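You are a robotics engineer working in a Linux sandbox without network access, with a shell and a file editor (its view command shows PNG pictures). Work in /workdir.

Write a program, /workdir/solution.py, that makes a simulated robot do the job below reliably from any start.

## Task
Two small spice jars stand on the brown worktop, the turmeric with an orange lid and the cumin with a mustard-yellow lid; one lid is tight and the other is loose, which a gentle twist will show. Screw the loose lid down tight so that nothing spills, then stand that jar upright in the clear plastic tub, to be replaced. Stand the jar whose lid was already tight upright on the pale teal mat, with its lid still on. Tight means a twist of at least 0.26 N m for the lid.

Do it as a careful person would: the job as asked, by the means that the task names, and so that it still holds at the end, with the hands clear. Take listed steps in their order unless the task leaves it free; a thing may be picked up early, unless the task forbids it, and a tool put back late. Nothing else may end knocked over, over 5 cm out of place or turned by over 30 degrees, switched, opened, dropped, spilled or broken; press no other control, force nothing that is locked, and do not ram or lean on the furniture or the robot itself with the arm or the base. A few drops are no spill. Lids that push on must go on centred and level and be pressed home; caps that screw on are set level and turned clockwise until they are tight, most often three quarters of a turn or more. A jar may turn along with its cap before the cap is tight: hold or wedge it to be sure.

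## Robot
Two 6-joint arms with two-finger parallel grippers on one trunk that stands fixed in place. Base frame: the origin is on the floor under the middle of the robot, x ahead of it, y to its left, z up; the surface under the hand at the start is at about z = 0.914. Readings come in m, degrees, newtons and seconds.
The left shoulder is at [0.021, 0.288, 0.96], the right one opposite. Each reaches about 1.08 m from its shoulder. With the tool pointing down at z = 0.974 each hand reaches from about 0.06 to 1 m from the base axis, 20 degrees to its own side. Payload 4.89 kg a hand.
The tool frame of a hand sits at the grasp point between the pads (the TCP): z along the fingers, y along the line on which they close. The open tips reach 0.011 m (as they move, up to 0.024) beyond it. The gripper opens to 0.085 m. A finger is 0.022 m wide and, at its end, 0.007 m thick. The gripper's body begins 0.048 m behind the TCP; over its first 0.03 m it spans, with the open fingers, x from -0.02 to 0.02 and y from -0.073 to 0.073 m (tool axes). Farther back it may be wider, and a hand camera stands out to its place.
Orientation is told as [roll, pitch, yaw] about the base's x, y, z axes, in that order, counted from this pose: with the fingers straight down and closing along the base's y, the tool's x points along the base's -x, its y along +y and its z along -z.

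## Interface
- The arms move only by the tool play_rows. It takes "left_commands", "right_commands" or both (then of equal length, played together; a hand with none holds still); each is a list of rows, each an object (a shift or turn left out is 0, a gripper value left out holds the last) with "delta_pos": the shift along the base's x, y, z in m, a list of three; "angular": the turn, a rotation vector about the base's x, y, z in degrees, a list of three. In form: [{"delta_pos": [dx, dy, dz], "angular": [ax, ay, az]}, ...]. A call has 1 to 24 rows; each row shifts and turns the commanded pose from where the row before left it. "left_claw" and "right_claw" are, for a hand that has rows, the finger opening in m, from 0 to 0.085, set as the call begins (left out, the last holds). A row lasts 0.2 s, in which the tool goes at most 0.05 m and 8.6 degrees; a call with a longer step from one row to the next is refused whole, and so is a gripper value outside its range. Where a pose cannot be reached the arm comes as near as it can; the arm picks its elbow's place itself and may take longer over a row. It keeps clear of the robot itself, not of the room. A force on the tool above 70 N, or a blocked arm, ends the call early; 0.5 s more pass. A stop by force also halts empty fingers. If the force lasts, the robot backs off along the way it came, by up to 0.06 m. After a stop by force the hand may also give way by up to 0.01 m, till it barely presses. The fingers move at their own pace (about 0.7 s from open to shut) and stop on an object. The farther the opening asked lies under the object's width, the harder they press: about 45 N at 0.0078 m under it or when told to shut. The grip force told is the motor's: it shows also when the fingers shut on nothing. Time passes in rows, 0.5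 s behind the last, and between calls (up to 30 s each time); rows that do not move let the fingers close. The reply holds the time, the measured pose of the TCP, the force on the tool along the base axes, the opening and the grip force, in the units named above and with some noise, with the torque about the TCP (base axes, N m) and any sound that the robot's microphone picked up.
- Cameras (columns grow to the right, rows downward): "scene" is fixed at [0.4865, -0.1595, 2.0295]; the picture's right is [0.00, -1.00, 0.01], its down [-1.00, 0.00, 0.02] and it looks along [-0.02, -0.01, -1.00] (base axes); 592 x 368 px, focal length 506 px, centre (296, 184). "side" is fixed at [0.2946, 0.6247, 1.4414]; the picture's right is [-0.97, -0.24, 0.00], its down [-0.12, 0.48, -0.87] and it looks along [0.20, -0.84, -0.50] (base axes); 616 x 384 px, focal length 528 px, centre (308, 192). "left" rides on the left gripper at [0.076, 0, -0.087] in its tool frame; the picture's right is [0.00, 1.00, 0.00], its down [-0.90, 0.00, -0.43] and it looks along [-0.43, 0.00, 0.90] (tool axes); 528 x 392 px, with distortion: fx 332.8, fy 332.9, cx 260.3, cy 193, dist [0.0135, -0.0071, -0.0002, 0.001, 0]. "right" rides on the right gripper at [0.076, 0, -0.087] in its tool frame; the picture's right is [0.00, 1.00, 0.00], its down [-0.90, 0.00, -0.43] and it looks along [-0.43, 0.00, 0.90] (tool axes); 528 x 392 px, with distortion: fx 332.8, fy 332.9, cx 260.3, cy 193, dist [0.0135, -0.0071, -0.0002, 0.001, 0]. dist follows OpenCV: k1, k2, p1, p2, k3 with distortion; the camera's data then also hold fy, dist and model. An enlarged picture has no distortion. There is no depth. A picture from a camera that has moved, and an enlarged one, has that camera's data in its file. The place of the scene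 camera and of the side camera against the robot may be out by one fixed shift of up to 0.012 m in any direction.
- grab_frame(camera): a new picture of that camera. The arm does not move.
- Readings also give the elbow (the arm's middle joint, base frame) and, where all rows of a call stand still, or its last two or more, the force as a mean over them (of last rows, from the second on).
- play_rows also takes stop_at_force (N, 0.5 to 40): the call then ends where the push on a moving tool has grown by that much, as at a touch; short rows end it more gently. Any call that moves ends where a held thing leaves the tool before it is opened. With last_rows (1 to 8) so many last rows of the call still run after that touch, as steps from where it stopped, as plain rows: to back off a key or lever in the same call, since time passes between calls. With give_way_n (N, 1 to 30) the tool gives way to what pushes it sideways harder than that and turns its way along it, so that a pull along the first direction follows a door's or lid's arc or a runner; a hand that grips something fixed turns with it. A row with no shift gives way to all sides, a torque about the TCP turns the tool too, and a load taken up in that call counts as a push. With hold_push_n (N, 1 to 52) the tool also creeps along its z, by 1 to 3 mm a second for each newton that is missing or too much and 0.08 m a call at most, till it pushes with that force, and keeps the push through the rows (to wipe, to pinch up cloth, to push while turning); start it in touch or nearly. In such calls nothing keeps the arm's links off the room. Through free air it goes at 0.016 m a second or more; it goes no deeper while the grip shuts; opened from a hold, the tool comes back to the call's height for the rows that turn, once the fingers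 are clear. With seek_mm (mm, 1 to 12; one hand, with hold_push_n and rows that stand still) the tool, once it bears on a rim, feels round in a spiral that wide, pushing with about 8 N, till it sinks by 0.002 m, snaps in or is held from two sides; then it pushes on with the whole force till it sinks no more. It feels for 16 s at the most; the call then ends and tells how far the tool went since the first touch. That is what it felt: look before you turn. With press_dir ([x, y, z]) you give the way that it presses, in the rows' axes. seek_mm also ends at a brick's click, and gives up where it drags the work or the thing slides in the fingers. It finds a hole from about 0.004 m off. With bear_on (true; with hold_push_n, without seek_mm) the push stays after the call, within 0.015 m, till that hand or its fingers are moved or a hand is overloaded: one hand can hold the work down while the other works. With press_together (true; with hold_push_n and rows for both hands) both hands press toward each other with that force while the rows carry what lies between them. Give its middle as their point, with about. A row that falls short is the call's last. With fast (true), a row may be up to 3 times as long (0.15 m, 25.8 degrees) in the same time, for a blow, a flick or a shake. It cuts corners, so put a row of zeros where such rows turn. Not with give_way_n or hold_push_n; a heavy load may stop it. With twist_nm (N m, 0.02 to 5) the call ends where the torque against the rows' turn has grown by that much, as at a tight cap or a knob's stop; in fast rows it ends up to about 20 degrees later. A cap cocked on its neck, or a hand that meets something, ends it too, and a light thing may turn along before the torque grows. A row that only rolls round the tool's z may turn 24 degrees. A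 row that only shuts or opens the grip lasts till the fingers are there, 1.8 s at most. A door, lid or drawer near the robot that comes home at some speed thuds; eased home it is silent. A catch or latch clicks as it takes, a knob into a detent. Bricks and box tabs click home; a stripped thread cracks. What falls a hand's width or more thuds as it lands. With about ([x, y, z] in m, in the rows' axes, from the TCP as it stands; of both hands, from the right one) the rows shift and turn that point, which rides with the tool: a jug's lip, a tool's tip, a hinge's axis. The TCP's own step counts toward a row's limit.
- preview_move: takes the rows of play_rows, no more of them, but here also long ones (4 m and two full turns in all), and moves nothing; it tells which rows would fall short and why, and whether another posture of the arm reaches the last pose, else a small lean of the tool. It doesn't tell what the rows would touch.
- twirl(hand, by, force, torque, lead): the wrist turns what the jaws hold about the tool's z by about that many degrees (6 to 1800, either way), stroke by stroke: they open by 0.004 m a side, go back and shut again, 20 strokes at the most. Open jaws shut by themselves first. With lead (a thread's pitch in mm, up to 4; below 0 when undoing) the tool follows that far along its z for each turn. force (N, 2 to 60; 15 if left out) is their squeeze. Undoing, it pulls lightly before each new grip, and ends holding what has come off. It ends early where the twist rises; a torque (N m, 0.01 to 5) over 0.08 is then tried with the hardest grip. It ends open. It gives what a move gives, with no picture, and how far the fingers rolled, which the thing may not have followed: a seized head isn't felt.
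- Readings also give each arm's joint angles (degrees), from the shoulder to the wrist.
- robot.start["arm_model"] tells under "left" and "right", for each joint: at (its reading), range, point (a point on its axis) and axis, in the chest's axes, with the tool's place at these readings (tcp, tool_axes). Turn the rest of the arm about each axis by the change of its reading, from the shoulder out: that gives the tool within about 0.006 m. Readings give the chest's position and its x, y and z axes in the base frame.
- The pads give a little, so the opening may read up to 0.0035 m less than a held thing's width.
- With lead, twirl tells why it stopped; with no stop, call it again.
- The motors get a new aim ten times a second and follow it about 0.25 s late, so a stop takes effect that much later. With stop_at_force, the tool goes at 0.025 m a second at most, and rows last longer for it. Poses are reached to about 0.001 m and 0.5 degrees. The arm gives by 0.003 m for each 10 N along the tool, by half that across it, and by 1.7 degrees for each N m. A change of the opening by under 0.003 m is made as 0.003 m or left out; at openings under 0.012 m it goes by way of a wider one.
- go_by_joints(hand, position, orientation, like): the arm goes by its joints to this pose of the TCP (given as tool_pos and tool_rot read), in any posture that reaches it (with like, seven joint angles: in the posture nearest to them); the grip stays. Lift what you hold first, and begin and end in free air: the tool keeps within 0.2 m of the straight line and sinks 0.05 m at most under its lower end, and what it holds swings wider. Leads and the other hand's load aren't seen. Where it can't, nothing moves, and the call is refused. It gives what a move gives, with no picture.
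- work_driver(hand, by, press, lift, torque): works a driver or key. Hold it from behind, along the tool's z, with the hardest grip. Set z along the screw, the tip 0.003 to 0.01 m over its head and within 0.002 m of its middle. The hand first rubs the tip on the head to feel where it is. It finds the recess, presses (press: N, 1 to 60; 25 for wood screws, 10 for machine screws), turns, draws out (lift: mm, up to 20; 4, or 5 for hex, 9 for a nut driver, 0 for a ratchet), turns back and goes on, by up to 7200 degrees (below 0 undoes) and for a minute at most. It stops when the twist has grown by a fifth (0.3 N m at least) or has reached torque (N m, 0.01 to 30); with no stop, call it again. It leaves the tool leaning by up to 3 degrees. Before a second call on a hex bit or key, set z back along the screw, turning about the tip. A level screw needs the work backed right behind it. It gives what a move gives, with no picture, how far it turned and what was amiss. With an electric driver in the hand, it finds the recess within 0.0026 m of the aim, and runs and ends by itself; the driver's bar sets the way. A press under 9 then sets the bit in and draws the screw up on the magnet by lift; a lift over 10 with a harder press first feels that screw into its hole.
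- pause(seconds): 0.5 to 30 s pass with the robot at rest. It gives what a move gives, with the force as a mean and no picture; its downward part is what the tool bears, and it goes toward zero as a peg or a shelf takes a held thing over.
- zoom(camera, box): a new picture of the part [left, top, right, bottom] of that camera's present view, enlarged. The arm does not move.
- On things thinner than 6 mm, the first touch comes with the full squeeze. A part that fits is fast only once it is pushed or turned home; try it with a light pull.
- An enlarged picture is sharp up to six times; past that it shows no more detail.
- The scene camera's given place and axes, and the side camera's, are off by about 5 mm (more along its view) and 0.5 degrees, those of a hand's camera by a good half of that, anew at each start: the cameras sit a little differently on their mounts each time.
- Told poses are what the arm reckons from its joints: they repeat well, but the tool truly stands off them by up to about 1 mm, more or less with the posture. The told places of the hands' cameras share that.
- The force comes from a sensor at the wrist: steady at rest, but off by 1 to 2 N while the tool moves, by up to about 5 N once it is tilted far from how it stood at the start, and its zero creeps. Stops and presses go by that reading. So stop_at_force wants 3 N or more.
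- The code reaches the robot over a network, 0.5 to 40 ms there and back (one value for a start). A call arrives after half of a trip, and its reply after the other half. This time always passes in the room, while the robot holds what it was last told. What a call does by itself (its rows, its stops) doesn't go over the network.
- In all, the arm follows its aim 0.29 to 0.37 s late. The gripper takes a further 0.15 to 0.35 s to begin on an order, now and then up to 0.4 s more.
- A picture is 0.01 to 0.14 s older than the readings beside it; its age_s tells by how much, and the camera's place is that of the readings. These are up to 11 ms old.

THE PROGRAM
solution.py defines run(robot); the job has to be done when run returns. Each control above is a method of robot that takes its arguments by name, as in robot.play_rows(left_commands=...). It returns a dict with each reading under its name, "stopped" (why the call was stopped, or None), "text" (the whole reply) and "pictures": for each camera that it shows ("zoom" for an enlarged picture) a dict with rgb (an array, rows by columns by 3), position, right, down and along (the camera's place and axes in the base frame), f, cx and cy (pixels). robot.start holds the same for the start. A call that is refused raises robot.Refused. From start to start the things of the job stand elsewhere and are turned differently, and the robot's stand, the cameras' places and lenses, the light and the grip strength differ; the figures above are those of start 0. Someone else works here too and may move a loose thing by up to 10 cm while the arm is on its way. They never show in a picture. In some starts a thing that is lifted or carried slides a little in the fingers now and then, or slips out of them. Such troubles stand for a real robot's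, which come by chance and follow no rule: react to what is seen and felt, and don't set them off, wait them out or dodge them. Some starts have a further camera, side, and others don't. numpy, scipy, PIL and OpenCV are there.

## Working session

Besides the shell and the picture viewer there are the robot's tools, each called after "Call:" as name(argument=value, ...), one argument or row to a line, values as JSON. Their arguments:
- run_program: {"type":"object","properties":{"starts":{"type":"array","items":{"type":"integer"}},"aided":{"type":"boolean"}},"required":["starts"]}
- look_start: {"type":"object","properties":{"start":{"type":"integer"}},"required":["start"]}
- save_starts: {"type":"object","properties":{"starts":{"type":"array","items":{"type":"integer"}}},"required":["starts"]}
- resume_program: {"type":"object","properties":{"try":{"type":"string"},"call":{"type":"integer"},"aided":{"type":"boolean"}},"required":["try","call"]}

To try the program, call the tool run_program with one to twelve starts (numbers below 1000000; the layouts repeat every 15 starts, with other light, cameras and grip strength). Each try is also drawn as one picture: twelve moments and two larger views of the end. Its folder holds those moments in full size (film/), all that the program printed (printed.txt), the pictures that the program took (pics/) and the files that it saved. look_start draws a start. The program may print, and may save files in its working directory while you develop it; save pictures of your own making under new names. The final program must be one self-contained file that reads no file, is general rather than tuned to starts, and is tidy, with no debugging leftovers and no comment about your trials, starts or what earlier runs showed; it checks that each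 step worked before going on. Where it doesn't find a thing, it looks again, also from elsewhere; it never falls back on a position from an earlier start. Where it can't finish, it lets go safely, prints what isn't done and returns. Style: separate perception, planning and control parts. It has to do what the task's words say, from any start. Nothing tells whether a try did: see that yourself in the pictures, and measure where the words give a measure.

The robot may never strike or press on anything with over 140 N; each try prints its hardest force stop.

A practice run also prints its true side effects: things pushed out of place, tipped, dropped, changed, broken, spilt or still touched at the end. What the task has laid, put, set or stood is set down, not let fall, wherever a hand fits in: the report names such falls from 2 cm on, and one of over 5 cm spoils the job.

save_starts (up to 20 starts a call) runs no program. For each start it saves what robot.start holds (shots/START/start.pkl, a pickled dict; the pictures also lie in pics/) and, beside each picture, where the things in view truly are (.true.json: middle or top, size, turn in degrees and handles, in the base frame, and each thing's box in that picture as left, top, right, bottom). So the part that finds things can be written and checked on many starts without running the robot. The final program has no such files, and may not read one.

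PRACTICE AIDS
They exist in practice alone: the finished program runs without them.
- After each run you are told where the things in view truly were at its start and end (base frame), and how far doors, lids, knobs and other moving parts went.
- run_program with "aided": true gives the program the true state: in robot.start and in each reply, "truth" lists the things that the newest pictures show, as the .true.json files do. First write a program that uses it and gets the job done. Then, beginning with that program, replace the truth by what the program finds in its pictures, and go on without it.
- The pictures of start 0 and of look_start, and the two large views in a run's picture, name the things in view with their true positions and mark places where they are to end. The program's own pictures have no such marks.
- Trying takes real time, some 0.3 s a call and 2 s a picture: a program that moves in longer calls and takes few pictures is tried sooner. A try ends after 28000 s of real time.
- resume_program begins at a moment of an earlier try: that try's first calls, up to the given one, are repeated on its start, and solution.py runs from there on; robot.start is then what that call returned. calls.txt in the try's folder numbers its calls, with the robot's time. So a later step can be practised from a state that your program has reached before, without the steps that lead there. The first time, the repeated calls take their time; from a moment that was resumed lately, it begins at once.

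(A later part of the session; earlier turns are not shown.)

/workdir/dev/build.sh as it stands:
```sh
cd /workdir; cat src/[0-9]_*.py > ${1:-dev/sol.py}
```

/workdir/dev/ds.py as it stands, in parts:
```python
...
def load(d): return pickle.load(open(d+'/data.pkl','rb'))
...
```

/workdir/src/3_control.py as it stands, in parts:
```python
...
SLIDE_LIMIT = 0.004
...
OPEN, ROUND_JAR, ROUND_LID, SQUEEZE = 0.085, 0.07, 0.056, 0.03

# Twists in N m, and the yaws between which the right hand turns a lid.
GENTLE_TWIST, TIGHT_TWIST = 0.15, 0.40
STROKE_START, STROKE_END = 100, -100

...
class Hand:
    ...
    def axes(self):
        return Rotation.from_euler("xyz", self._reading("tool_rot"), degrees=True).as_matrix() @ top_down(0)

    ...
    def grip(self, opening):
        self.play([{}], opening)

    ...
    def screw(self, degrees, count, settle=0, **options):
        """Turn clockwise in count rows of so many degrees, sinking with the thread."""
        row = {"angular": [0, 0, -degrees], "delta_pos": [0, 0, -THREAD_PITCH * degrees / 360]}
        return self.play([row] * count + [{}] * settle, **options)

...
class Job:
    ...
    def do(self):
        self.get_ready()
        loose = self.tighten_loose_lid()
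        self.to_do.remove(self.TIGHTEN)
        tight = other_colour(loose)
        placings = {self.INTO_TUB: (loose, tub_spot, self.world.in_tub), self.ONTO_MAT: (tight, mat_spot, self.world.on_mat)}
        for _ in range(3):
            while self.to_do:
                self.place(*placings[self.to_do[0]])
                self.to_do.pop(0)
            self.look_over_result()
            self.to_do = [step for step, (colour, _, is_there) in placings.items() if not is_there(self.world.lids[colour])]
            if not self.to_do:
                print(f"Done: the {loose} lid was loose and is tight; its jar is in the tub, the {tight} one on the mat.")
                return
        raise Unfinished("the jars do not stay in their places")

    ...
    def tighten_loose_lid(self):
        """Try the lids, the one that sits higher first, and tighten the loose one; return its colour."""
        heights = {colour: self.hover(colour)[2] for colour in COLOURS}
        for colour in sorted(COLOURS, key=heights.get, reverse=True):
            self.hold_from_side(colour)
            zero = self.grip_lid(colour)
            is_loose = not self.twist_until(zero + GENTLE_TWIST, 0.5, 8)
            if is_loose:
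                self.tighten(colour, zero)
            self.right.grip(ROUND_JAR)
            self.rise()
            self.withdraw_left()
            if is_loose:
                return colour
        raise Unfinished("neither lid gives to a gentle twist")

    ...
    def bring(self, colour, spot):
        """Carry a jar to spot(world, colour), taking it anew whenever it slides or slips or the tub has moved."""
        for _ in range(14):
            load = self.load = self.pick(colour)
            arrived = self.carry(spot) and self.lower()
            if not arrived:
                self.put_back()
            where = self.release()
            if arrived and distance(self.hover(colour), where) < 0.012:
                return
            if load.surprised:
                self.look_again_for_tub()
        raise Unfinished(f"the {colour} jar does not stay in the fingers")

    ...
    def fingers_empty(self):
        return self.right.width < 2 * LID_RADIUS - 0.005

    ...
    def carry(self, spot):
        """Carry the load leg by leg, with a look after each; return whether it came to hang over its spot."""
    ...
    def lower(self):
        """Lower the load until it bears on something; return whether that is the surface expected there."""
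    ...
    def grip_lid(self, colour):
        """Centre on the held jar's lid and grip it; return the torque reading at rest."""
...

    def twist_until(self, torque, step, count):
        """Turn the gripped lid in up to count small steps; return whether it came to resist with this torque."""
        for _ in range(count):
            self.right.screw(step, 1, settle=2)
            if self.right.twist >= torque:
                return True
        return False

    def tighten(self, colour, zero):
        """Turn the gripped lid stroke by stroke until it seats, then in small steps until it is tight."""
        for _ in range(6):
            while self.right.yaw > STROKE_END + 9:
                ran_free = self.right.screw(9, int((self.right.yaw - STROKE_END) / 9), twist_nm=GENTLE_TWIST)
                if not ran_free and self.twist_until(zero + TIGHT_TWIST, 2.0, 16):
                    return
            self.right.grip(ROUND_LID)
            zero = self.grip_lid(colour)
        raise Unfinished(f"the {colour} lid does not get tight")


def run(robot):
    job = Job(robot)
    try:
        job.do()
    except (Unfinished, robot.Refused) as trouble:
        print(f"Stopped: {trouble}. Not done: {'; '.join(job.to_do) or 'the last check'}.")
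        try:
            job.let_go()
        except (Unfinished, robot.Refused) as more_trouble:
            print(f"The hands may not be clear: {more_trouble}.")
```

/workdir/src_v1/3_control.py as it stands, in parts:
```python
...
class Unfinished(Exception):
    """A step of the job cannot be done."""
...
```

Call:
run_program(
  starts=[52,57,58,59,60,61],
  aided=true,
)

```text
start 52: the program ran to its end; ended at 237 s after 185 calls; force stops 0; side effects: none; picture: runs/016_start52/film.png
truly, at the start (base frame, m): spice jar middle [0.574, 0.089, 0.964], turned 115.0 degrees; notions tub top [0.54, -0.25, 0.918], turned -94.0 degrees; spice jar middle [0.666, 0.056, 0.964], turned 170.0 degrees; drying mat middle [0.73, -0.455, 0.917], turned -90.0 degrees; lid middle [0.574, 0.089, 1.011], turned 115.0 degrees; glass jar middle [0.7, -0.412, 1.012], turned -90.0 degrees; pitcher lid middle [0.771, -0.247, 1.171], turned -62.0 degrees; notions tub middle [0.54, -0.25, 0.939], turned -90.0 degrees; water pitcher middle [0.762, -0.231, 1.039], turned -62.0 degrees; lid middle [0.666, 0.056, 1.008], turned 170.0 degrees; mixing bowl middle [0.855, -0.472, 1.074], turned -90.0 degrees; cooking pot middle [0.855, -0.472, 0.99], turned -90.0 degrees; corner cupboard drawer middle [0.671, -0.403, 0.766], slid to 0.0 (shut 0.0, open 0.38)
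truly, at the end (base frame, m): spice jar middle [0.539, -0.25, 0.968], turned 87.0 degrees; notions tub top [0.54, -0.25, 0.918], turned -94.0 degrees; spice jar middle [0.559, -0.39, 0.97], turned 145.0 degrees; drying mat middle [0.73, -0.455, 0.917], turned -90.0 degrees; lid middle [0.559, -0.39, 1.014], turned 145.0 degrees; lid middle [0.539, -0.25, 1.013], turned -174.0 degrees; pitcher lid middle [0.771, -0.247, 1.171], turned -62.0 degrees; glass jar middle [0.7, -0.412, 1.012], turned -90.0 degrees; notions tub middle [0.54, -0.25, 0.939], turned -90.0 degrees; water pitcher middle [0.762, -0.231, 1.039], turned -62.0 degrees; mixing bowl middle [0.855, -0.472, 1.074], turned -90.0 degrees; cooking pot middle [0.855, -0.472, 0.99], turned -90.0 degrees; tea towel middle [0.379, 0.363, 0.726], its own corners [[0.366, 0.467, 0.6], [0.371, 0.27, 0.592], [0.396, 0.264, 0.635], [0.395, 0.459, 0.631]], 9% lying open; coffee jug middle [0.871, -0.1, 1.02], turned 180.0 degrees; corner cupboard drawer middle [0.671, -0.403, 0.766], slid to 0.0 (shut 0.0, open 0.38); coffee machine lid middle [0.938, -0.1, 1.22], turned to -0.0 degrees (shut 0.0, open 100.0)
truly, parts that move: corner cupboard drawer slides from 0 (shut) to 380 (open) mm: 0 at the start, 0 to 0 on the way, 0 at the end; coffee machine switch turns from -7 (shut) to 7 (open) degrees: -7 at the start, -7 to -7 on the way, -7 at the end; coffee machine lid turns from 0 (shut) to 100 (open) degrees: -0 at the start, -0 to -0 on the way, -0 at the end; pan cupboard drawer slides from 0 (shut) to 380 (open) mm: 0 at the start, 0 to 0 on the way, 0 at the end
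late False
tub [0.028 0.053]
Done: the orange lid was loose and is tight; its jar is in the tub, the yellow one on the mat.
calls 185 pics 66 t 236.6 cpu 9

start 57: the program ran to its end; ended at 245 s after 193 calls; force stops 0; side effects: none; picture: runs/016_start57/film.png
truly, at the start (base frame, m): spice jar middle [0.705, -0.007, 0.964], turned 52.0 degrees; notions tub top [0.54, -0.25, 0.918], turned -94.0 degrees; spice jar middle [0.546, 0.06, 0.964], turned -126.0 degrees; drying mat middle [0.73, -0.455, 0.917], turned -90.0 degrees; notions tub middle [0.54, -0.25, 0.939], turned -90.0 degrees; glass jar middle [0.7, -0.412, 1.012], turned -90.0 degrees; pitcher lid middle [0.771, -0.247, 1.171], turned -62.0 degrees; lid middle [0.546, 0.06, 1.008], turned -126.0 degrees; water pitcher middle [0.762, -0.231, 1.039], turned -62.0 degrees; microwave start button middle [0.672, 0.189, 1.444], slid to -0.0 (shut 0.0, open 0.002); microwave stop button middle [0.672, 0.233, 1.444], slid to -0.0 (shut 0.0, open 0.002); mixing bowl middle [0.855, -0.472, 1.074], turned -90.0 degrees; lid middle [0.705, -0.007, 1.011], turned 52.0 degrees; cooking pot middle [0.855, -0.472, 0.99], turned -90.0 degrees; coffee machine switch middle [0.815, -0.158, 0.932], turned to -7.0 degrees (shut -7.0, open 7.0)
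truly, at the end (base frame, m): spice jar middle [0.54, -0.249, 0.968], turned 26.0 degrees; notions tub top [0.54, -0.25, 0.918], turned -94.0 degrees; spice jar middle [0.563, -0.389, 0.97], turned -126.0 degrees; drying mat middle [0.73, -0.455, 0.917], turned -90.0 degrees; lid middle [0.563, -0.389, 1.014], turned -126.0 degrees; lid middle [0.54, -0.249, 1.013], turned 124.0 degrees; pitcher lid middle [0.771, -0.247, 1.171], turned -62.0 degrees; glass jar middle [0.7, -0.412, 1.012], turned -90.0 degrees; notions tub middle [0.54, -0.25, 0.939], turned -90.0 degrees; water pitcher middle [0.762, -0.231, 1.039], turned -62.0 degrees; mixing bowl middle [0.855, -0.472, 1.074], turned -90.0 degrees; coffee machine switch middle [0.815, -0.158, 0.932], turned to -7.0 degrees (shut -7.0, open 7.0); cooking pot middle [0.855, -0.472, 0.99], turned -90.0 degrees; tea towel middle [0.379, 0.363, 0.726], its own corners [[0.366, 0.467, 0.6], [0.371, 0.27, 0.592], [0.396, 0.264, 0.635], [0.395, 0.459, 0.631]], 9% lying open; coffee jug middle [0.871, -0.1, 1.02], turned 180.0 degrees; corner cupboard drawer middle [0.671, -0.403, 0.766], slid to 0.0 (shut 0.0, open 0.38)
truly, parts that move: microwave start button slides from 0 (shut) to 2 (open) mm: -0 at the start, -0 to -0 on the way, -0 at the end; microwave stop button slides from 0 (shut) to 2 (open) mm: -0 at the start, -0 to -0 on the way, -0 at the end; coffee machine switch turns from -7 (shut) to 7 (open) degrees: -7 at the start, -7 to -7 on the way, -7 at the end; coffee machine lid turns from 0 (shut) to 100 (open) degrees: -0 at the start, -0 to -0 on the way, -0 at the end; corner cupboard drawer slides from 0 (shut) to 380 (open) mm: 0 at the start, 0 to 0 on the way, 0 at the end; pan cupboard drawer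 slides from 0 (shut) to 380 (open) mm: 0 at the start, 0 to 0 on the way, 0 at the end; front right burner knob turns from 0 (shut) to -180 (open) degrees: 0 at the start, 0 to 0 on the way, 0 at the end
late True
tub [-0.004  0.055]
Done: the orange lid was loose and is tight; its jar is in the tub, the yellow one on the mat.
calls 193 pics 70 t 244.7 cpu 9

start 58: the program ran to its end; ended at 285 s after 214 calls; force stops 0; side effects: none; picture: runs/016_start58/film.png
truly, at the start (base frame, m): spice jar middle [0.658, 0.045, 0.964], turned 116.0 degrees; notions tub top [0.49, -0.25, 0.918], turned -94.0 degrees; spice jar middle [0.496, 0.108, 0.964], turned 20.0 degrees; drying mat middle [0.68, -0.455, 0.917], turned -90.0 degrees; lid middle [0.496, 0.108, 1.008], turned 20.0 degrees; glass jar middle [0.65, -0.412, 1.012], turned -90.0 degrees; pitcher lid middle [0.721, -0.247, 1.171], turned -62.0 degrees; notions tub middle [0.49, -0.25, 0.939], turned -90.0 degrees; microwave start button middle [0.622, 0.189, 1.444], slid to -0.0 (shut 0.0, open 0.002); water pitcher middle [0.712, -0.231, 1.039], turned -62.0 degrees; microwave stop button middle [0.622, 0.233, 1.444], slid to -0.0 (shut 0.0, open 0.002); lid middle [0.658, 0.045, 1.011], turned 116.0 degrees; mixing bowl middle [0.805, -0.472, 1.074], turned -90.0 degrees; cooking pot middle [0.805, -0.472, 0.99], turned -90.0 degrees; corner cupboard drawer middle [0.621, -0.403, 0.766], slid to 0.0 (shut 0.0, open 0.38); front right burner knob middle [0.88, 0.215, 1.12], turned to 0.0 degrees (shut 0.0, open -180.0)
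truly, at the end (base frame, m): spice jar middle [0.489, -0.251, 0.968], turned 74.0 degrees; spice jar middle [0.51, -0.39, 0.97], turned 20.0 degrees; drying mat middle [0.68, -0.455, 0.917], turned -90.0 degrees; lid middle [0.51, -0.39, 1.014], turned 20.0 degrees; lid middle [0.489, -0.251, 1.013], turned 173.0 degrees; pitcher lid middle [0.721, -0.247, 1.171], turned -62.0 degrees; notions tub middle [0.49, -0.25, 0.939], turned -90.0 degrees; glass jar middle [0.65, -0.412, 1.012], turned -90.0 degrees; water pitcher middle [0.712, -0.231, 1.039], turned -62.0 degrees; mixing bowl middle [0.805, -0.472, 1.074], turned -90.0 degrees; cooking pot middle [0.805, -0.472, 0.99], turned -90.0 degrees; tea towel middle [0.329, 0.363, 0.726], its own corners [[0.316, 0.467, 0.6], [0.321, 0.27, 0.592], [0.346, 0.264, 0.635], [0.345, 0.459, 0.631]], 9% lying open; coffee jug middle [0.821, -0.1, 1.02], turned 180.0 degrees; corner cupboard drawer middle [0.621, -0.403, 0.766], slid to 0.0 (shut 0.0, open 0.38)
truly, parts that move: microwave start button slides from 0 (shut) to 2 (open) mm: -0 at the start, -0 to -0 on the way, -0 at the end; microwave stop button slides from 0 (shut) to 2 (open) mm: -0 at the start, -0 to -0 on the way, -0 at the end; corner cupboard drawer slides from 0 (shut) to 380 (open) mm: 0 at the start, 0 to 0 on the way, 0 at the end; front right burner knob turns from 0 (shut) to -180 (open) degrees: 0 at the start, 0 to 0 on the way, 0 at the end; coffee machine switch turns from -7 (shut) to 7 (open) degrees: -7 at the start, -7 to -7 on the way, -7 at the end; coffee machine lid turns from 0 (shut) to 100 (open) degrees: -0 at the start, -0 to -0 on the way, -0 at the end; pan cupboard drawer slides from 0 (shut) to 380 (open) mm: 0 at the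 start, 0 to 0 on the way, 0 at the end; rear right burner knob turns from 0 (shut) to -180 (open) degrees: 0 at the start, 0 to 0 on the way, 0 at the end
late True
tub [0.003 0.065]
Done: the orange lid was loose and is tight; its jar is in the tub, the yellow one on the mat.
calls 214 pics 76 t 284.5 cpu 12

start 59: the program ran to its end; ended at 247 s after 195 calls; force stops 0; side effects: none; picture: runs/016_start59/film.png
truly, at the start (base frame, m): spice jar middle [0.545, 0.053, 0.964], turned -4.0 degrees; notions tub top [0.59, -0.25, 0.918], turned -94.0 degrees; spice jar middle [0.619, -0.035, 0.964], turned 174.0 degrees; drying mat middle [0.78, -0.455, 0.917], turned -90.0 degrees; lid middle [0.545, 0.053, 1.011], turned -4.0 degrees; lid middle [0.619, -0.035, 1.008], turned 174.0 degrees; notions tub middle [0.59, -0.25, 0.939], turned -90.0 degrees; pitcher lid middle [0.821, -0.247, 1.171], turned -62.0 degrees; glass jar middle [0.75, -0.412, 1.012], turned -90.0 degrees; water pitcher middle [0.812, -0.231, 1.039], turned -62.0 degrees
truly, at the end (base frame, m): spice jar middle [0.589, -0.249, 0.968], turned -24.0 degrees; notions tub top [0.59, -0.25, 0.918], turned -94.0 degrees; spice jar middle [0.613, -0.389, 0.97], turned 174.0 degrees; drying mat middle [0.78, -0.455, 0.917], turned -90.0 degrees; lid middle [0.613, -0.389, 1.014], turned 174.0 degrees; lid middle [0.589, -0.249, 1.013], turned 76.0 degrees; pitcher lid middle [0.821, -0.247, 1.171], turned -62.0 degrees; glass jar middle [0.75, -0.412, 1.012], turned -90.0 degrees; notions tub middle [0.59, -0.25, 0.939], turned -90.0 degrees; water pitcher middle [0.812, -0.231, 1.039], turned -62.0 degrees; mixing bowl middle [0.905, -0.472, 1.074],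 turned -90.0 degrees; coffee machine switch middle [0.865, -0.158, 0.932], turned to -7.0 degrees (shut -7.0, open 7.0); cooking pot middle [0.905, -0.472, 0.99], turned -90.0 degrees; tea towel middle [0.429, 0.363, 0.726], its own corners [[0.416, 0.467, 0.6], [0.421, 0.27, 0.592], [0.446, 0.264, 0.635], [0.445, 0.459, 0.631]], 9% lying open; coffee jug middle [0.921, -0.1, 1.02], turned 180.0 degrees; corner cupboard drawer middle [0.721, -0.403, 0.766], slid to 0.0 (shut 0.0, open 0.38)
truly, parts that move: coffee machine switch turns from -7 (shut) to 7 (open) degrees: -7 at the start, -7 to -7 on the way, -7 at the end; coffee machine lid turns from 0 (shut) to 100 (open) degrees: -0 at the start, -0 to -0 on the way, -0 at the end; corner cupboard drawer slides from 0 (shut) to 380 (open) mm: 0 at the start, 0 to 0 on the way, 0 at the end; pan cupboard drawer slides from 0 (shut) to 380 (open) mm: 0 at the start, 0 to 0 on the way, 0 at the end
late False
tub [0.02  0.049]
Done: the orange lid was loose and is tight; its jar is in the tub, the yellow one on the mat.
calls 195 pics 71 t 246.9 cpu 10

start 60: the program ran to its end; ended at 241 s after 189 calls; force stops 0; side effects: none; picture: runs/016_start60/film.png
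truly, at the start (base frame, m): spice jar middle [0.612, -0.015, 0.964], turned 102.0 degrees; notions tub top [0.49, -0.25, 0.918], turned -94.0 degrees; spice jar middle [0.538, 0.089, 0.964], turned -126.0 degrees; drying mat middle [0.68, -0.455, 0.917], turned -90.0 degrees; lid middle [0.538, 0.089, 1.008], turned -126.0 degrees; notions tub middle [0.49, -0.25, 0.939], turned -90.0 degrees; lid middle [0.612, -0.015, 1.011], turned 102.0 degrees; glass jar middle [0.65, -0.412, 1.012], turned -90.0 degrees; pitcher lid middle [0.721, -0.247, 1.171], turned -62.0 degrees; water pitcher middle [0.712, -0.231, 1.039], turned -62.0 degrees; microwave start button middle [0.622, 0.19, 1.444], slid to -0.0 (shut 0.0, open 0.002); microwave stop button middle [0.622, 0.234, 1.444], slid to -0.0 (shut 0.0, open 0.002); mixing bowl middle [0.805, -0.472, 1.074], turned -90.0 degrees; coffee machine switch middle [0.765, -0.158, 0.932], turned to -7.0 degrees (shut -7.0, open 7.0); cooking pot middle [0.805, -0.472, 0.99], turned -90.0 degrees; corner cupboard drawer middle [0.621, -0.403, 0.766], slid to 0.0 (shut 0.0, open 0.38)
truly, at the end (base frame, m): spice jar middle [0.49, -0.25, 0.968], turned 83.0 degrees; spice jar middle [0.51, -0.391, 0.97], turned -115.0 degrees; drying mat middle [0.68, -0.455, 0.917], turned -90.0 degrees; lid middle [0.51, -0.391, 1.014], turned -115.0 degrees; lid middle [0.49, -0.25, 1.013], turned -177.0 degrees; pitcher lid middle [0.721, -0.247, 1.171], turned -62.0 degrees; glass jar middle [0.65, -0.412, 1.012], turned -90.0 degrees; notions tub middle [0.49, -0.25, 0.939], turned -90.0 degrees; water pitcher middle [0.712, -0.231, 1.039], turned -62.0 degrees; mixing bowl middle [0.805, -0.472, 1.074], turned -90.0 degrees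; cooking pot middle [0.805, -0.472, 0.99], turned -90.0 degrees; tea towel middle [0.329, 0.363, 0.726], its own corners [[0.316, 0.467, 0.6], [0.321, 0.27, 0.592], [0.346, 0.264, 0.635], [0.345, 0.459, 0.631]], 9% lying open; coffee jug middle [0.821, -0.1, 1.02], turned 180.0 degrees; corner cupboard drawer middle [0.621, -0.403, 0.766], slid to 0.0 (shut 0.0, open 0.38)
truly, parts that move: microwave start button slides from 0 (shut) to 2 (open) mm: -0 at the start, -0 to -0 on the way, -0 at the end; microwave stop button slides from 0 (shut) to 2 (open) mm: -0 at the start, -0 to -0 on the way, -0 at the end; coffee machine switch turns from -7 (shut) to 7 (open) degrees: -7 at the start, -7 to -7 on the way, -7 at the end; corner cupboard drawer slides from 0 (shut) to 380 (open) mm: 0 at the start, 0 to 0 on the way, 0 at the end; coffee machine lid turns from 0 (shut) to 100 (open) degrees: -0 at the start, -0 to -0 on the way, -0 at the end; pan cupboard drawer slides from 0 (shut) to 380 (open) mm: 0 at the start, 0 to 0 on the way, 0 at the end; front right burner knob turns from 0 (shut) to -180 (open) degrees: 0 at the start, 0 to 0 on the way, 0 at the end; rear right burner knob turns from 0 (shut) to -180 (open) degrees: 0 at the start, 0 to 0 on the way, 0 at the end
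late True
tub [-0.02   0.054]
Done: the orange lid was loose and is tight; its jar is in the tub, the yellow one on the mat.
calls 189 pics 68 t 240.7 cpu 9

start 61: the program ran to its end; ended at 209 s after 175 calls; force stops 0; side effects: none; picture: runs/016_start61/film.png
truly, at the start (base frame, m): spice jar middle [0.58, 0.05, 0.964], turned 15.0 degrees; notions tub top [0.54, -0.25, 0.918], turned -94.0 degrees; spice jar middle [0.512, 0.063, 0.964], turned -64.0 degrees; drying mat middle [0.73, -0.455, 0.917], turned -90.0 degrees; lid middle [0.512, 0.063, 1.008], turned -64.0 degrees; lid middle [0.58, 0.05, 1.011], turned 15.0 degrees; pitcher lid middle [0.771, -0.247, 1.171], turned -62.0 degrees; glass jar middle [0.7, -0.412, 1.012], turned -90.0 degrees; notions tub middle [0.54, -0.25, 0.939], turned -90.0 degrees; water pitcher middle [0.762, -0.231, 1.039], turned -62.0 degrees; mixing bowl middle [0.855, -0.472, 1.074], turned -90.0 degrees; cooking pot middle [0.855, -0.472, 0.99], turned -90.0 degrees; coffee machine switch middle [0.815, -0.158, 0.932], turned to -7.0 degrees (shut -7.0, open 7.0); coffee jug middle [0.871, -0.1, 1.02], turned 180.0 degrees
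truly, at the end (base frame, m): spice jar middle [0.541, -0.253, 0.968], turned -6.0 degrees; notions tub top [0.54, -0.25, 0.918], turned -94.0 degrees; spice jar middle [0.561, -0.39, 0.97], turned -64.0 degrees; drying mat middle [0.73, -0.455, 0.917], turned -90.0 degrees; lid middle [0.541, -0.253, 1.013], turned 94.0 degrees; lid middle [0.561, -0.39, 1.014], turned -64.0 degrees; pitcher lid middle [0.771, -0.247, 1.171], turned -62.0 degrees; glass jar middle [0.7, -0.412, 1.012], turned -90.0 degrees; notions tub middle [0.54, -0.25, 0.939], turned -90.0 degrees; water pitcher middle [0.762, -0.231, 1.039], turned -62.0 degrees; mixing bowl middle [0.855, -0.472, 1.074], turned -90.0 degrees; coffee machine switch middle [0.815, -0.158, 0.932], turned to -7.0 degrees (shut -7.0, open 7.0); cooking pot middle [0.855, -0.472, 0.99], turned -90.0 degrees; tea towel middle [0.379, 0.363, 0.726], its own corners [[0.366, 0.467, 0.6], [0.371, 0.27, 0.592], [0.396, 0.264, 0.635], [0.395, 0.459, 0.631]], 9% lying open; coffee jug middle [0.871, -0.1, 1.02], turned 180.0 degrees; corner cupboard drawer middle [0.671, -0.403, 0.766], slid to 0.0 (shut 0.0, open 0.38)
truly, parts that move: coffee machine switch turns from -7 (shut) to 7 (open) degrees: -7 at the start, -7 to -7 on the way, -7 at the end; coffee machine lid turns from 0 (shut) to 100 (open) degrees: -0 at the start, -0 to -0 on the way, -0 at the end; corner cupboard drawer slides from 0 (shut) to 380 (open) mm: 0 at the start, 0 to 0 on the way, 0 at the end; pan cupboard drawer slides from 0 (shut) to 380 (open) mm: 0 at the start, 0 to 0 on the way, 0 at the end
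late False
tub [-0.022  0.056]
Done: the orange lid was loose and is tight; its jar is in the tub, the yellow one on the mat.
calls 175 pics 66 t 209.4 cpu 9
```

```bash
cd /workdir; python dev/sum.py 016 | cut -c1-200; grep -h SURPRISE runs/016*/log.txt | tr '\n' ' '; echo; for r in 010 011 012 014 015 016; do python dev/sum.py $r; done | grep -o "[-0-9]*@[0-9.]*\|None" | sort -t@ -k2 | tr '\n' ' '
```

```text
016_start52 T 0.42 search 13 eye ['[ 4.1  1.5 -7.5]'] | | | | late 
016_start57 T 0.44 search 11 eye ['[-1.3  1.2 -1.7]'] | | | late 
016_start58 T 0.42 search 11 eye ['[ 0.1 -0.8 -0. ]'] | | 46@1.058 | STOP:122 carry/carry 47@1.057 | 4@1.003 4@1.008 4@1.007 8@1.061 | STOP:148 carry/carry 48@1.058 | | late 
016_start59 T 0.42 search 14 eye ['[ 1.7  0.8 -2.8]'] | | | | late 
016_start60 T 0.41 search 13 eye ['[-0.7  1.9 -3.2]'] | | | late 
016_start61 T 0.39 search 13 eye ['[ 6.   0.8 -3.5]'] | | | late 
   > SURPRISE 17.9    > SURPRISE 22.2 
13@1.003 14@1.003 14@1.003 14@1.003 16@1.003 4@1.003 4@1.003 4@1.003 12@1.004 12@1.004 12@1.004 13@1.004 14@1.004 14@1.004 14@1.004 14@1.004 14@1.004 14@1.004 14@1.004 14@1.004 15@1.004 16@1.004 16@1.004 4@1.004 4@1.004 15@1.005 16@1.005 20@1.005 4@1.005 5@1.005 4@1.007 4@1.008 4@1.008 6@1.009 6@1.010 -5@1.030 47@1.057 46@1.058 48@1.058 5@1.058 6@1.058 8@1.061 5@1.062 4@1.063 6@1.064 6@1.064 
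```

```bash
cd /workdir; s=58; n=$(grep -n "STALE tub" runs/016_start$s/log.txt | cut -d: -f1); sed -n "$((n-1)),$((n+105))p" runs/016_start$s/log.txt | grep -v "pic " | sed 's/STOP stopped in row.*commanded pose now l/STOP/; s/J\[[^]]*\] t0 L/L/; s/{.*}//; s/ T-*0\.[0-9]* *//' | grep -v "seen \[\]" | cut -c1-170
```

```text
111 169.1 pick/grip r [0.4492, -0.0963, 0.99] y-0 w0.0428 g42 F[0.3, -0.3, 0.8]J[0.449, -0.096, 0.964] t0 L[1.009, 1.008]
   > STALE tub [0.003 0.065]
112 171.8 carry/carry r [0.4491, -0.0966, 1.0581] y-0 w0.0393 g41 F[-0.3, -0.6, -1.3]J[0.449, -0.097, 0.986] t1 L[1.031, 1.008]
   > rim 38.5
114 173.8 put_back/lower r [0.4496, -0.0967, 1.0358] y-0 w0.0393 g42 F[0.2, -0.5, 1.5]STOP  J[0.449, -0.097, 0.964] t1 L[1.009, 1.008]
115 175.3 release/grip r [0.4496, -0.0967, 1.0358] y-0 w0.0705 g0 F[0.1, -0.2, 0.2]J[0.449, -0.097, 0.964] t0 L[1.009, 1.008]
116 176.7 travel/rise r [0.4493, -0.0965, 1.0593] y-0 w0.0705 g0 F[0.2, -1.1, -0.1]J[0.449, -0.097, 0.964] t0 L[1.009, 1.008]
117 177.8 hover/travel r [0.4493, -0.0966, 1.0552] y-0 w0.0705 g0 F[0.0, -0.5, 0.4]J[0.449, -0.097, 0.964] t0 L[1.009, 1.008]
   > seen ['orange']  tub [0.49, -0.187, 11.764]
119 181.9 pick/pick r [0.4495, -0.0992, 0.9896] y-0 w0.0705 g0 F[0.0, 0.0, 0.4]J[0.449, -0.097, 0.964] t0 L[1.009, 1.008]
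   > rim -8.5
121 183.4 pick/grip r [0.4495, -0.099, 0.9898] y0 w0.0424 g42 F[0.5, 0.3, 1.0]J[0.449, -0.099, 0.964] t0 L[1.009, 1.008]
122 185.0 carry/carry r [0.4494, -0.0988, 1.0572] y0 w0.0304 g0 F[0.0, -0.5, 0.2]STOP stopped in row 6 (right hand): the held thing left the tool; the commanded pose is n
   > seen ['tub']  tub [0.489, -0.254, 0.005]
   > rim 38.5
124 187.6 release/grip r [0.4496, -0.0987, 1.0576] y0 w0.0705 g0 F[0.1, -0.4, 0.3]J[0.449, -0.093, 0.964] t0 L[1.009, 1.008]
125 188.8 hover/travel r [0.4495, -0.0986, 1.0546] y0 w0.0705 g0 F[0.2, 0.0, 0.4]J[0.449, -0.093, 0.964] t0 L[1.009, 1.008]
   > seen ['orange']  tub [0.489, -0.254, 0.005]
127 192.3 pick/pick r [0.4488, -0.0936, 0.9903] y0 w0.0705 g0 F[-0.5, -0.5, 0.9]J[0.449, -0.093, 0.964] t0 L[1.009, 1.008]
   > rim -8.0
129 193.9 pick/grip r [0.4488, -0.0936, 0.9904] y0 w0.0416 g42 F[0.0, -0.4, 1.1]J[0.449, -0.093, 0.964] t0 L[1.009, 1.008]
130 195.1 carry/carry r [0.4488, -0.0939, 1.0036] y0 w0.0416 g42 F[0.6, -0.1, -1.4]J[0.449, -0.093, 0.977] t0 L[1.022, 1.008]
   > rim -8.0
132 196.4 carry/carry r [0.4697, -0.1138, 1.0039] y0 w0.0416 g42 F[-0.4, -0.2, -1.5]J[0.47, -0.113, 0.974] t0 L[1.019, 1.008]
   > rim -4.5
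134 197.6 carry/carry r [0.4698, -0.1302, 1.008] y0 w0.0416 g42 F[0.0, -0.2, -1.0]J[0.47, -0.13, 0.978] t0 L[1.023, 1.008]
   > rim -4.5
136 198.9 carry/carry r [0.4905, -0.1497, 1.0072] y0 w0.0416 g42 F[-0.3, -0.1, -1.3]J[0.491, -0.149, 0.977] t0 L[1.022, 1.008]
   > rim -4.5
138 200.7 carry/carry r [0.4904, -0.1498, 1.0619] y0 w0.0416 g42 F[0.2, -0.6, -1.4]J[0.49, -0.149, 1.028] t0 L[1.073, 1.008]
   > seen ['tub']  tub [0.488, -0.252, -0.37]
   > rim -0.5
140 204.4 put_back/lower r [0.4905, -0.1497, 0.9979] y0 w0.0416 g42 F[-0.5, 0.0, 0.8]STOP stopped in row 15 (right hand): the force on the tool changed by as much as was 
141 205.9 release/grip r [0.4905, -0.1497, 0.9979] y0 w0.0699 g0 F[0.0, 0.0, -0.1]J[0.491, -0.149, 0.964] t0 L[1.009, 1.008]
142 207.7 travel/rise r [0.4898, -0.1498, 1.0588] y0 w0.0699 g0 F[0.3, -0.4, -0.1]J[0.491, -0.149, 0.964] t0 L[1.009, 1.008]
143 208.8 hover/travel r [0.4909, -0.1499, 1.0553] y0 w0.0699 g0 F[0.1, -0.3, 0.3]J[0.491, -0.149, 0.964] t0 L[1.009, 1.008]
   > seen ['orange', 'tub']  tub [0.488, -0.251, -0.242]
145 212.4 pick/pick r [0.4897, -0.1497, 0.99] y0 w0.0699 g0 F[0.4, 0.0, 0.3]J[0.491, -0.149, 0.964] t0 L[1.009, 1.008]
   > rim -9.0
147 213.9 pick/grip r [0.4897, -0.1496, 0.99] y0 w0.0416 g42 F[-0.1, 0.2, 0.3]J[0.49, -0.149, 0.964] t0 L[1.009, 1.008]
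148 215.9 carry/carry r [0.4903, -0.1494, 1.0585] y0 w0.0300 g0 F[0.3, 0.0, 0.3]STOP stopped in row 6 (right hand): the held thing left the tool; the commanded pose is no
   > seen ['tub']  tub [0.488, -0.251, -0.303]
   > rim 38.5
150 217.5 release/grip r [0.4903, -0.1494, 1.0584] y0 w0.0699 g0 F[0.2, 0.0, 0.0]J[0.488, -0.152, 0.964] t0 L[1.009, 1.008]
151 218.6 hover/travel r [0.4903, -0.1495, 1.0548] y0 w0.0699 g0 F[-0.2, -0.5, 0.5]J[0.488, -0.152, 0.964] t0 L[1.009, 1.008]
   > seen ['orange', 'tub']  tub [0.488, -0.251, -0.353]
153 222.2 pick/pick r [0.4876, -0.1533, 0.9904] y0 w0.0699 g0 F[0.2, -0.4, 0.1]J[0.488, -0.152, 0.964] t0 L[1.009, 1.008]
   > rim -8.0
155 223.8 pick/grip r [0.4876, -0.154, 0.9904] y0 w0.0416 g42 F[0.2, 0.1, 0.9]J[0.488, -0.153, 0.964] t0 L[1.009, 1.008]
156 225.7 carry/carry r [0.4871, -0.1539, 1.0572] y0 w0.0416 g42 F[0.3, -0.2, -1.3]J[0.487, -0.153, 1.031] t0 L[1.075, 1.008]
   > seen ['tub']  tub [0.488, -0.252, -0.276]
   > rim -8.0
158 227.3 carry/carry r [0.4879, -0.2024, 1.0584] y0 w0.0416 g42 F[-0.3, 0.0, -1.3]J[0.488, -0.202, 1.032] t0 L[1.077, 1.008]
   > seen ['tub']  tub [0.488, -0.251, -0.332]
   > rim -8.0
160 229.0 carry/carry r [0.4881, -0.2512, 1.0581] y-0 w0.0416 g42 F[0.2, -0.2, -1.4]J[0.489, -0.251, 1.032] t0 L[1.076, 1.008]
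   > seen ['tub']  tub [0.488, -0.251, -0.143]
   > rim -8.0
162 232.7 bring/lower r [0.4885, -0.2511, 0.9943] y0 w0.0416 g41 F[0.1, 0.0, 1.3]STOP stopped in row 15 (right hand): the force on the tool changed by as much as was aske
163 234.0 release/grip r [0.4885, -0.2511, 0.9944] y0 w0.0699 g0 F[0.2, -0.5, 0.4]J[0.489, -0.251, 0.968] t0 L[1.013, 1.008]
164 235.7 travel/rise r [0.4882, -0.2511, 1.0588] y0 w0.0699 g0 F[0.3, -0.2, 0.2]J[0.489, -0.251, 0.968] t0 L[1.013, 1.008]
165 236.8 hover/travel r [0.4882, -0.2511, 1.0588] y0 w0.0699 g0 F[0.2, -0.1, 0.1]J[0.489, -0.251, 0.968] t0 L[1.013, 1.008]
   > seen ['orange', 'tub']  tub [0.488, -0.251, -0.105]
167 238.7 search/travel r [0.4965, -0.2513, 1.1843] y-0 w0.0852 g0 F[0.3, 0.0, -0.1]J[0.489, -0.251, 0.968] t0 L[1.013, 1.008]
   > seen ['orange', 'tub']  tub [0.487, -0.251, -0.064]
169 240.2 search/travel r [0.4956, -0.3202, 1.1838] y0 w0.0852 g0 F[-0.2, 0.3, 0.1]J[0.489, -0.251, 0.968] t0 L[1.013, 1.008]
   > seen ['orange', 'tub']  tub [0.487, -0.252, -0.083]
   > STALE yellow [-0.007 -0.057]
171 243.3 hover/travel r [0.488, 0.0514, 1.0546] y-5 w0.0699 g0 F[0.1, -0.3, 0.4]J[0.489, -0.251, 0.968] t0 L[1.013, 1.008]
   > seen ['yellow']  tub [0.487, -0.252, -0.083]
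173 244.7 hover/travel r [0.4965, 0.1076, 1.0548] y-0 w0.0699 g0 F[0.0, -0.6, 0.1]J[0.489, -0.251, 0.968] t0 L[1.013, 1.008]
   > seen ['yellow']  tub [0.487, -0.252, -0.083]
175 248.3 pick/pick r [0.4952, 0.1067, 0.9903] y-0 w0.0699 g0 F[0.0, 0.0, 0.6]J[0.489, -0.251, 0.968] t0 L[1.013, 1.008]
   > rim -8.5
177 249.9 pick/grip r [0.4951, 0.1066, 0.9904] y-0 w0.0424 g42 F[-0.1, -0.6, 1.2]J[0.489, -0.251, 0.968] t0 L[1.013, 1.008]
178 251.1 carry/carry r [0.4951, 0.1066, 1.0039] y-0 w0.0424 g42 F[0.1, -0.6, -1.1]J[0.489, -0.251, 0.968] t0 L[1.013, 1.022]
```

```bash
cd /workdir; python - <<'E'
p='src/3_control.py'; s=open(p).read()
def rep(a,b):
    global s
    assert s.count(a)==1,(a,s.count(a)); s=s.replace(a,b)
rep('''# Twists in N m, and the yaws between which the right hand turns a lid.
GENTLE_TWIST, TIGHT_TWIST = 0.15, 0.40
''','''# Twists in N m (to try a lid, the least that counts as tight with a margin, the aim),
# and the yaws between which the right hand turns a lid.
GENTLE_TWIST, ENOUGH_TWIST, TIGHT_TWIST = 0.15, 0.33, 0.40
''')
rep('''            is_loose = not self.twist_until(zero + GENTLE_TWIST, 0.5, 8)
            if is_loose:
                self.tighten(colour, zero)
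''','''            is_loose = self.twist_until(zero, GENTLE_TWIST, 0.5, 8) < GENTLE_TWIST
            if is_loose:
                print(f"The {colour} lid was loose; tightened to {self.tighten(colour, zero):.2f} N m.")
''')
rep('''                print(f"Done: the {loose} lid was loose and is tight; its jar is in the tub, the {tight} one on the mat.")''',
'''                print(f"Done: the {loose} jar stands in the tub, the {tight} one on the mat.")''')
rep('''    def twist_until(self, torque, step, count):
        """Turn the gripped lid in up to count small steps; return whether it came to resist with this torque."""
        for _ in range(count):
            self.right.screw(step, 1, settle=2)
            if self.right.twist >= torque:
                return True
        return False
''','''    def twist_until(self, zero, torque, step, count):
        """Turn the gripped lid in up to count small steps until it resists with this torque; return how it resists."""
        for _ in range(count):
            self.right.screw(step, 1, settle=2)
            if self.right.twist - zero >= torque:
                break
        return self.right.twist - zero
''')
rep('''        """Turn the gripped lid stroke by stroke until it seats, then in small steps until it is tight."""''',
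'''        """Turn the gripped lid stroke by stroke until it seats, then in small steps until tight; return the torque."""''')
rep('''                if not ran_free and self.twist_until(zero + TIGHT_TWIST, 2.0, 16):
                    return
''','''                torque = 0.0 if ran_free else self.twist_until(zero, TIGHT_TWIST, 2.0, 16)
                if torque >= ENOUGH_TWIST:
                    return torque
''')
rep('''            arrived = self.carry(spot) and self.lower()
            if not arrived:
''','''            arrived = self.carry(spot) and self.lower()
            if self.fingers_empty():
                print(f"The {colour} jar slipped out of the fingers.")
            elif load.slide > SLIDE_LIMIT:
                print(f"The {colour} jar slid by {load.slide * 1000:.0f} mm.")
            if not arrived:
''')
open(p,'w').write(s)
E
sh dev/build.sh solution.py; python -m pyflakes solution.py 2>&1 | head; awk 'length>125' solution.py; wc solution.py; grep -n "open(\|truth\|pickle\|trial\|debug" solution.py; sed -n '/^# Control/,/^class Hand/p' solution.py
```

```text
python3.13: No module named pyflakes
    return [position + np.array([(front * x, side * (width / 2 + y), z) for x, y, z in outline for front in (1, -1)]) @ axes.T
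 1101  5835 51068 solution.py
# Control
# ======================================================================================

# Heights of the tool above a jar's foot, and of the empty hand above the worktop.
BODY_GRIP = 0.076
LID_GRIP = 0.107
SIDE_GRIP = 0.033
HOVER_Z = TABLE_Z + 0.141

# How high a carried jar hangs, how far it may slide before it is gripped anew, and
# from how far the left hand comes straight at a jar.
CARRY_CLEARANCE = 0.014
SLIDE_LIMIT = 0.004
SIDE_STANDOFF = 0.08

# The area, in square metres, by which a picture may differ from the tub as it is known.
SURPRISE_LIMIT = 0.0012

# Finger openings.
OPEN, ROUND_JAR, ROUND_LID, SQUEEZE = 0.085, 0.07, 0.056, 0.03

# Twists in N m (to try a lid, the least that counts as tight with a margin, the aim),
# and the yaws between which the right hand turns a lid.
GENTLE_TWIST, ENOUGH_TWIST, TIGHT_TWIST = 0.15, 0.33, 0.40
STROKE_START, STROKE_END = 100, -100

# Where the left hand turns from pointing down to pointing ahead, in which posture, and where it waits.
LEFT_BEFORE_TURN = np.array([0.33, 0.28, 1.17])
LEFT_AFTER_TURN = np.array([0.32, 0.14, 1.05])
LEFT_STANDBY = np.array([0.28, 0.13, 1.05])
LEFT_POSTURE = [41, 17, 0, 126, 53, -111, 0]


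@dataclass
class Load:
    """A jar in the right hand."""
    colour: str
    rim: float            # how deep its lid's rim lay between the fingers when it was gripped
    refuge: np.ndarray    # the last place on its way where it can stand
    slide: float = 0.0
    surprised: bool = False    # a look on the way did not show the tub as it was known

    @property
    def hang(self):
        """How far its foot hangs under the tool."""
        return BODY_GRIP + self.slide


class Hand:
```

```bash
cd /workdir; python - <<'E'
p='src/3_control.py'; s=open(p).read()
def rep(a,b):
    global s
    assert s.count(a)==1,(a,s.count(a)); s=s.replace(a,b)
old=s[s.index("        for _ in range(6):\n            while self.right.yaw"):s.index('''        raise Unfinished(f"the {colour} lid does not get tight")''')]
rep(old,'''        for _ in range(10):
            if self.right.yaw < STROKE_END + 10:
                self.right.grip(ROUND_LID)
                zero = self.grip_lid(colour)
            if not self.right.screw(9, int((self.right.yaw - STROKE_END) / 9), twist_nm=GENTLE_TWIST):
                torque = self.twist_until(zero, TIGHT_TWIST, 2.0, 16)
                if torque >= ENOUGH_TWIST:
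                    return torque
''')
rep('''    except (Unfinished, robot.Refused) as trouble:
''','''    except Exception as trouble:    # whatever it is, the jars have to be left safe
''')
rep('''    rim: float            # how deep its lid's rim lay between the fingers when it was gripped
    refuge: np.ndarray    # the last place on its way where it can stand
    slide: float = 0.0
''','''    rim: float                 # how deep its lid's rim lay between the fingers when it was gripped
    refuge: np.ndarray         # the last place on its way where it can stand
    slide: float = 0.0         # how far it has slid down since
''')
open(p,'w').write(s)
p='src/1_percept.py'; s=open(p).read()
rep('''    return [position + np.array([(front * x, side * (width / 2 + y), z) for x, y, z in outline for front in (1, -1)]) @ axes.T
            for side in (1, -1)]
''','''    finger = np.array([(front * x, width / 2 + y, z) for x, y, z in outline for front in (1, -1)])
    return [position + (finger * [1, side, 1]) @ axes.T for side in (1, -1)]
''')
open(p,'w').write(s)
E
sh dev/build.sh solution.py; sh dev/build.sh; python -c "import solution"; rm -rf __pycache__; python - <<'E'
import re,collections
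s=open('/workdir/solution.py').read()
names=set(re.findall(r'^\s*def (\w+)',s,re.M))|set(re.findall(r'\b([A-Z][A-Z_]{2,})\b',s))
print([n for n in names if len(re.findall(r'\b'+n+r'\b',s))<2])
E
cp solution.py dev/final_candidate.py; tail -32 solution.py
```

```text
['INTER_LINEAR', 'run']

    def twist_until(self, zero, torque, step, count):
        """Turn the gripped lid in up to count small steps until it resists with this torque; return how it resists."""
        for _ in range(count):
            self.right.screw(step, 1, settle=2)
            if self.right.twist - zero >= torque:
                break
        return self.right.twist - zero

    def tighten(self, colour, zero):
        """Turn the gripped lid stroke by stroke until it seats, then in small steps until tight; return the torque."""
        for _ in range(10):
            if self.right.yaw < STROKE_END + 10:
                self.right.grip(ROUND_LID)
                zero = self.grip_lid(colour)
            if not self.right.screw(9, int((self.right.yaw - STROKE_END) / 9), twist_nm=GENTLE_TWIST):
                torque = self.twist_until(zero, TIGHT_TWIST, 2.0, 16)
                if torque >= ENOUGH_TWIST:
                    return torque
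        raise Unfinished(f"the {colour} lid does not get tight")


def run(robot):
    job = Job(robot)
    try:
        job.do()
    except Exception as trouble:    # whatever it is, the jars have to be left safe
        print(f"Stopped: {trouble}. Not done: {'; '.join(job.to_do) or 'the last check'}.")
        try:
            job.let_go()
        except (Unfinished, robot.Refused) as more_trouble:
            print(f"The hands may not be clear: {more_trouble}.")
```

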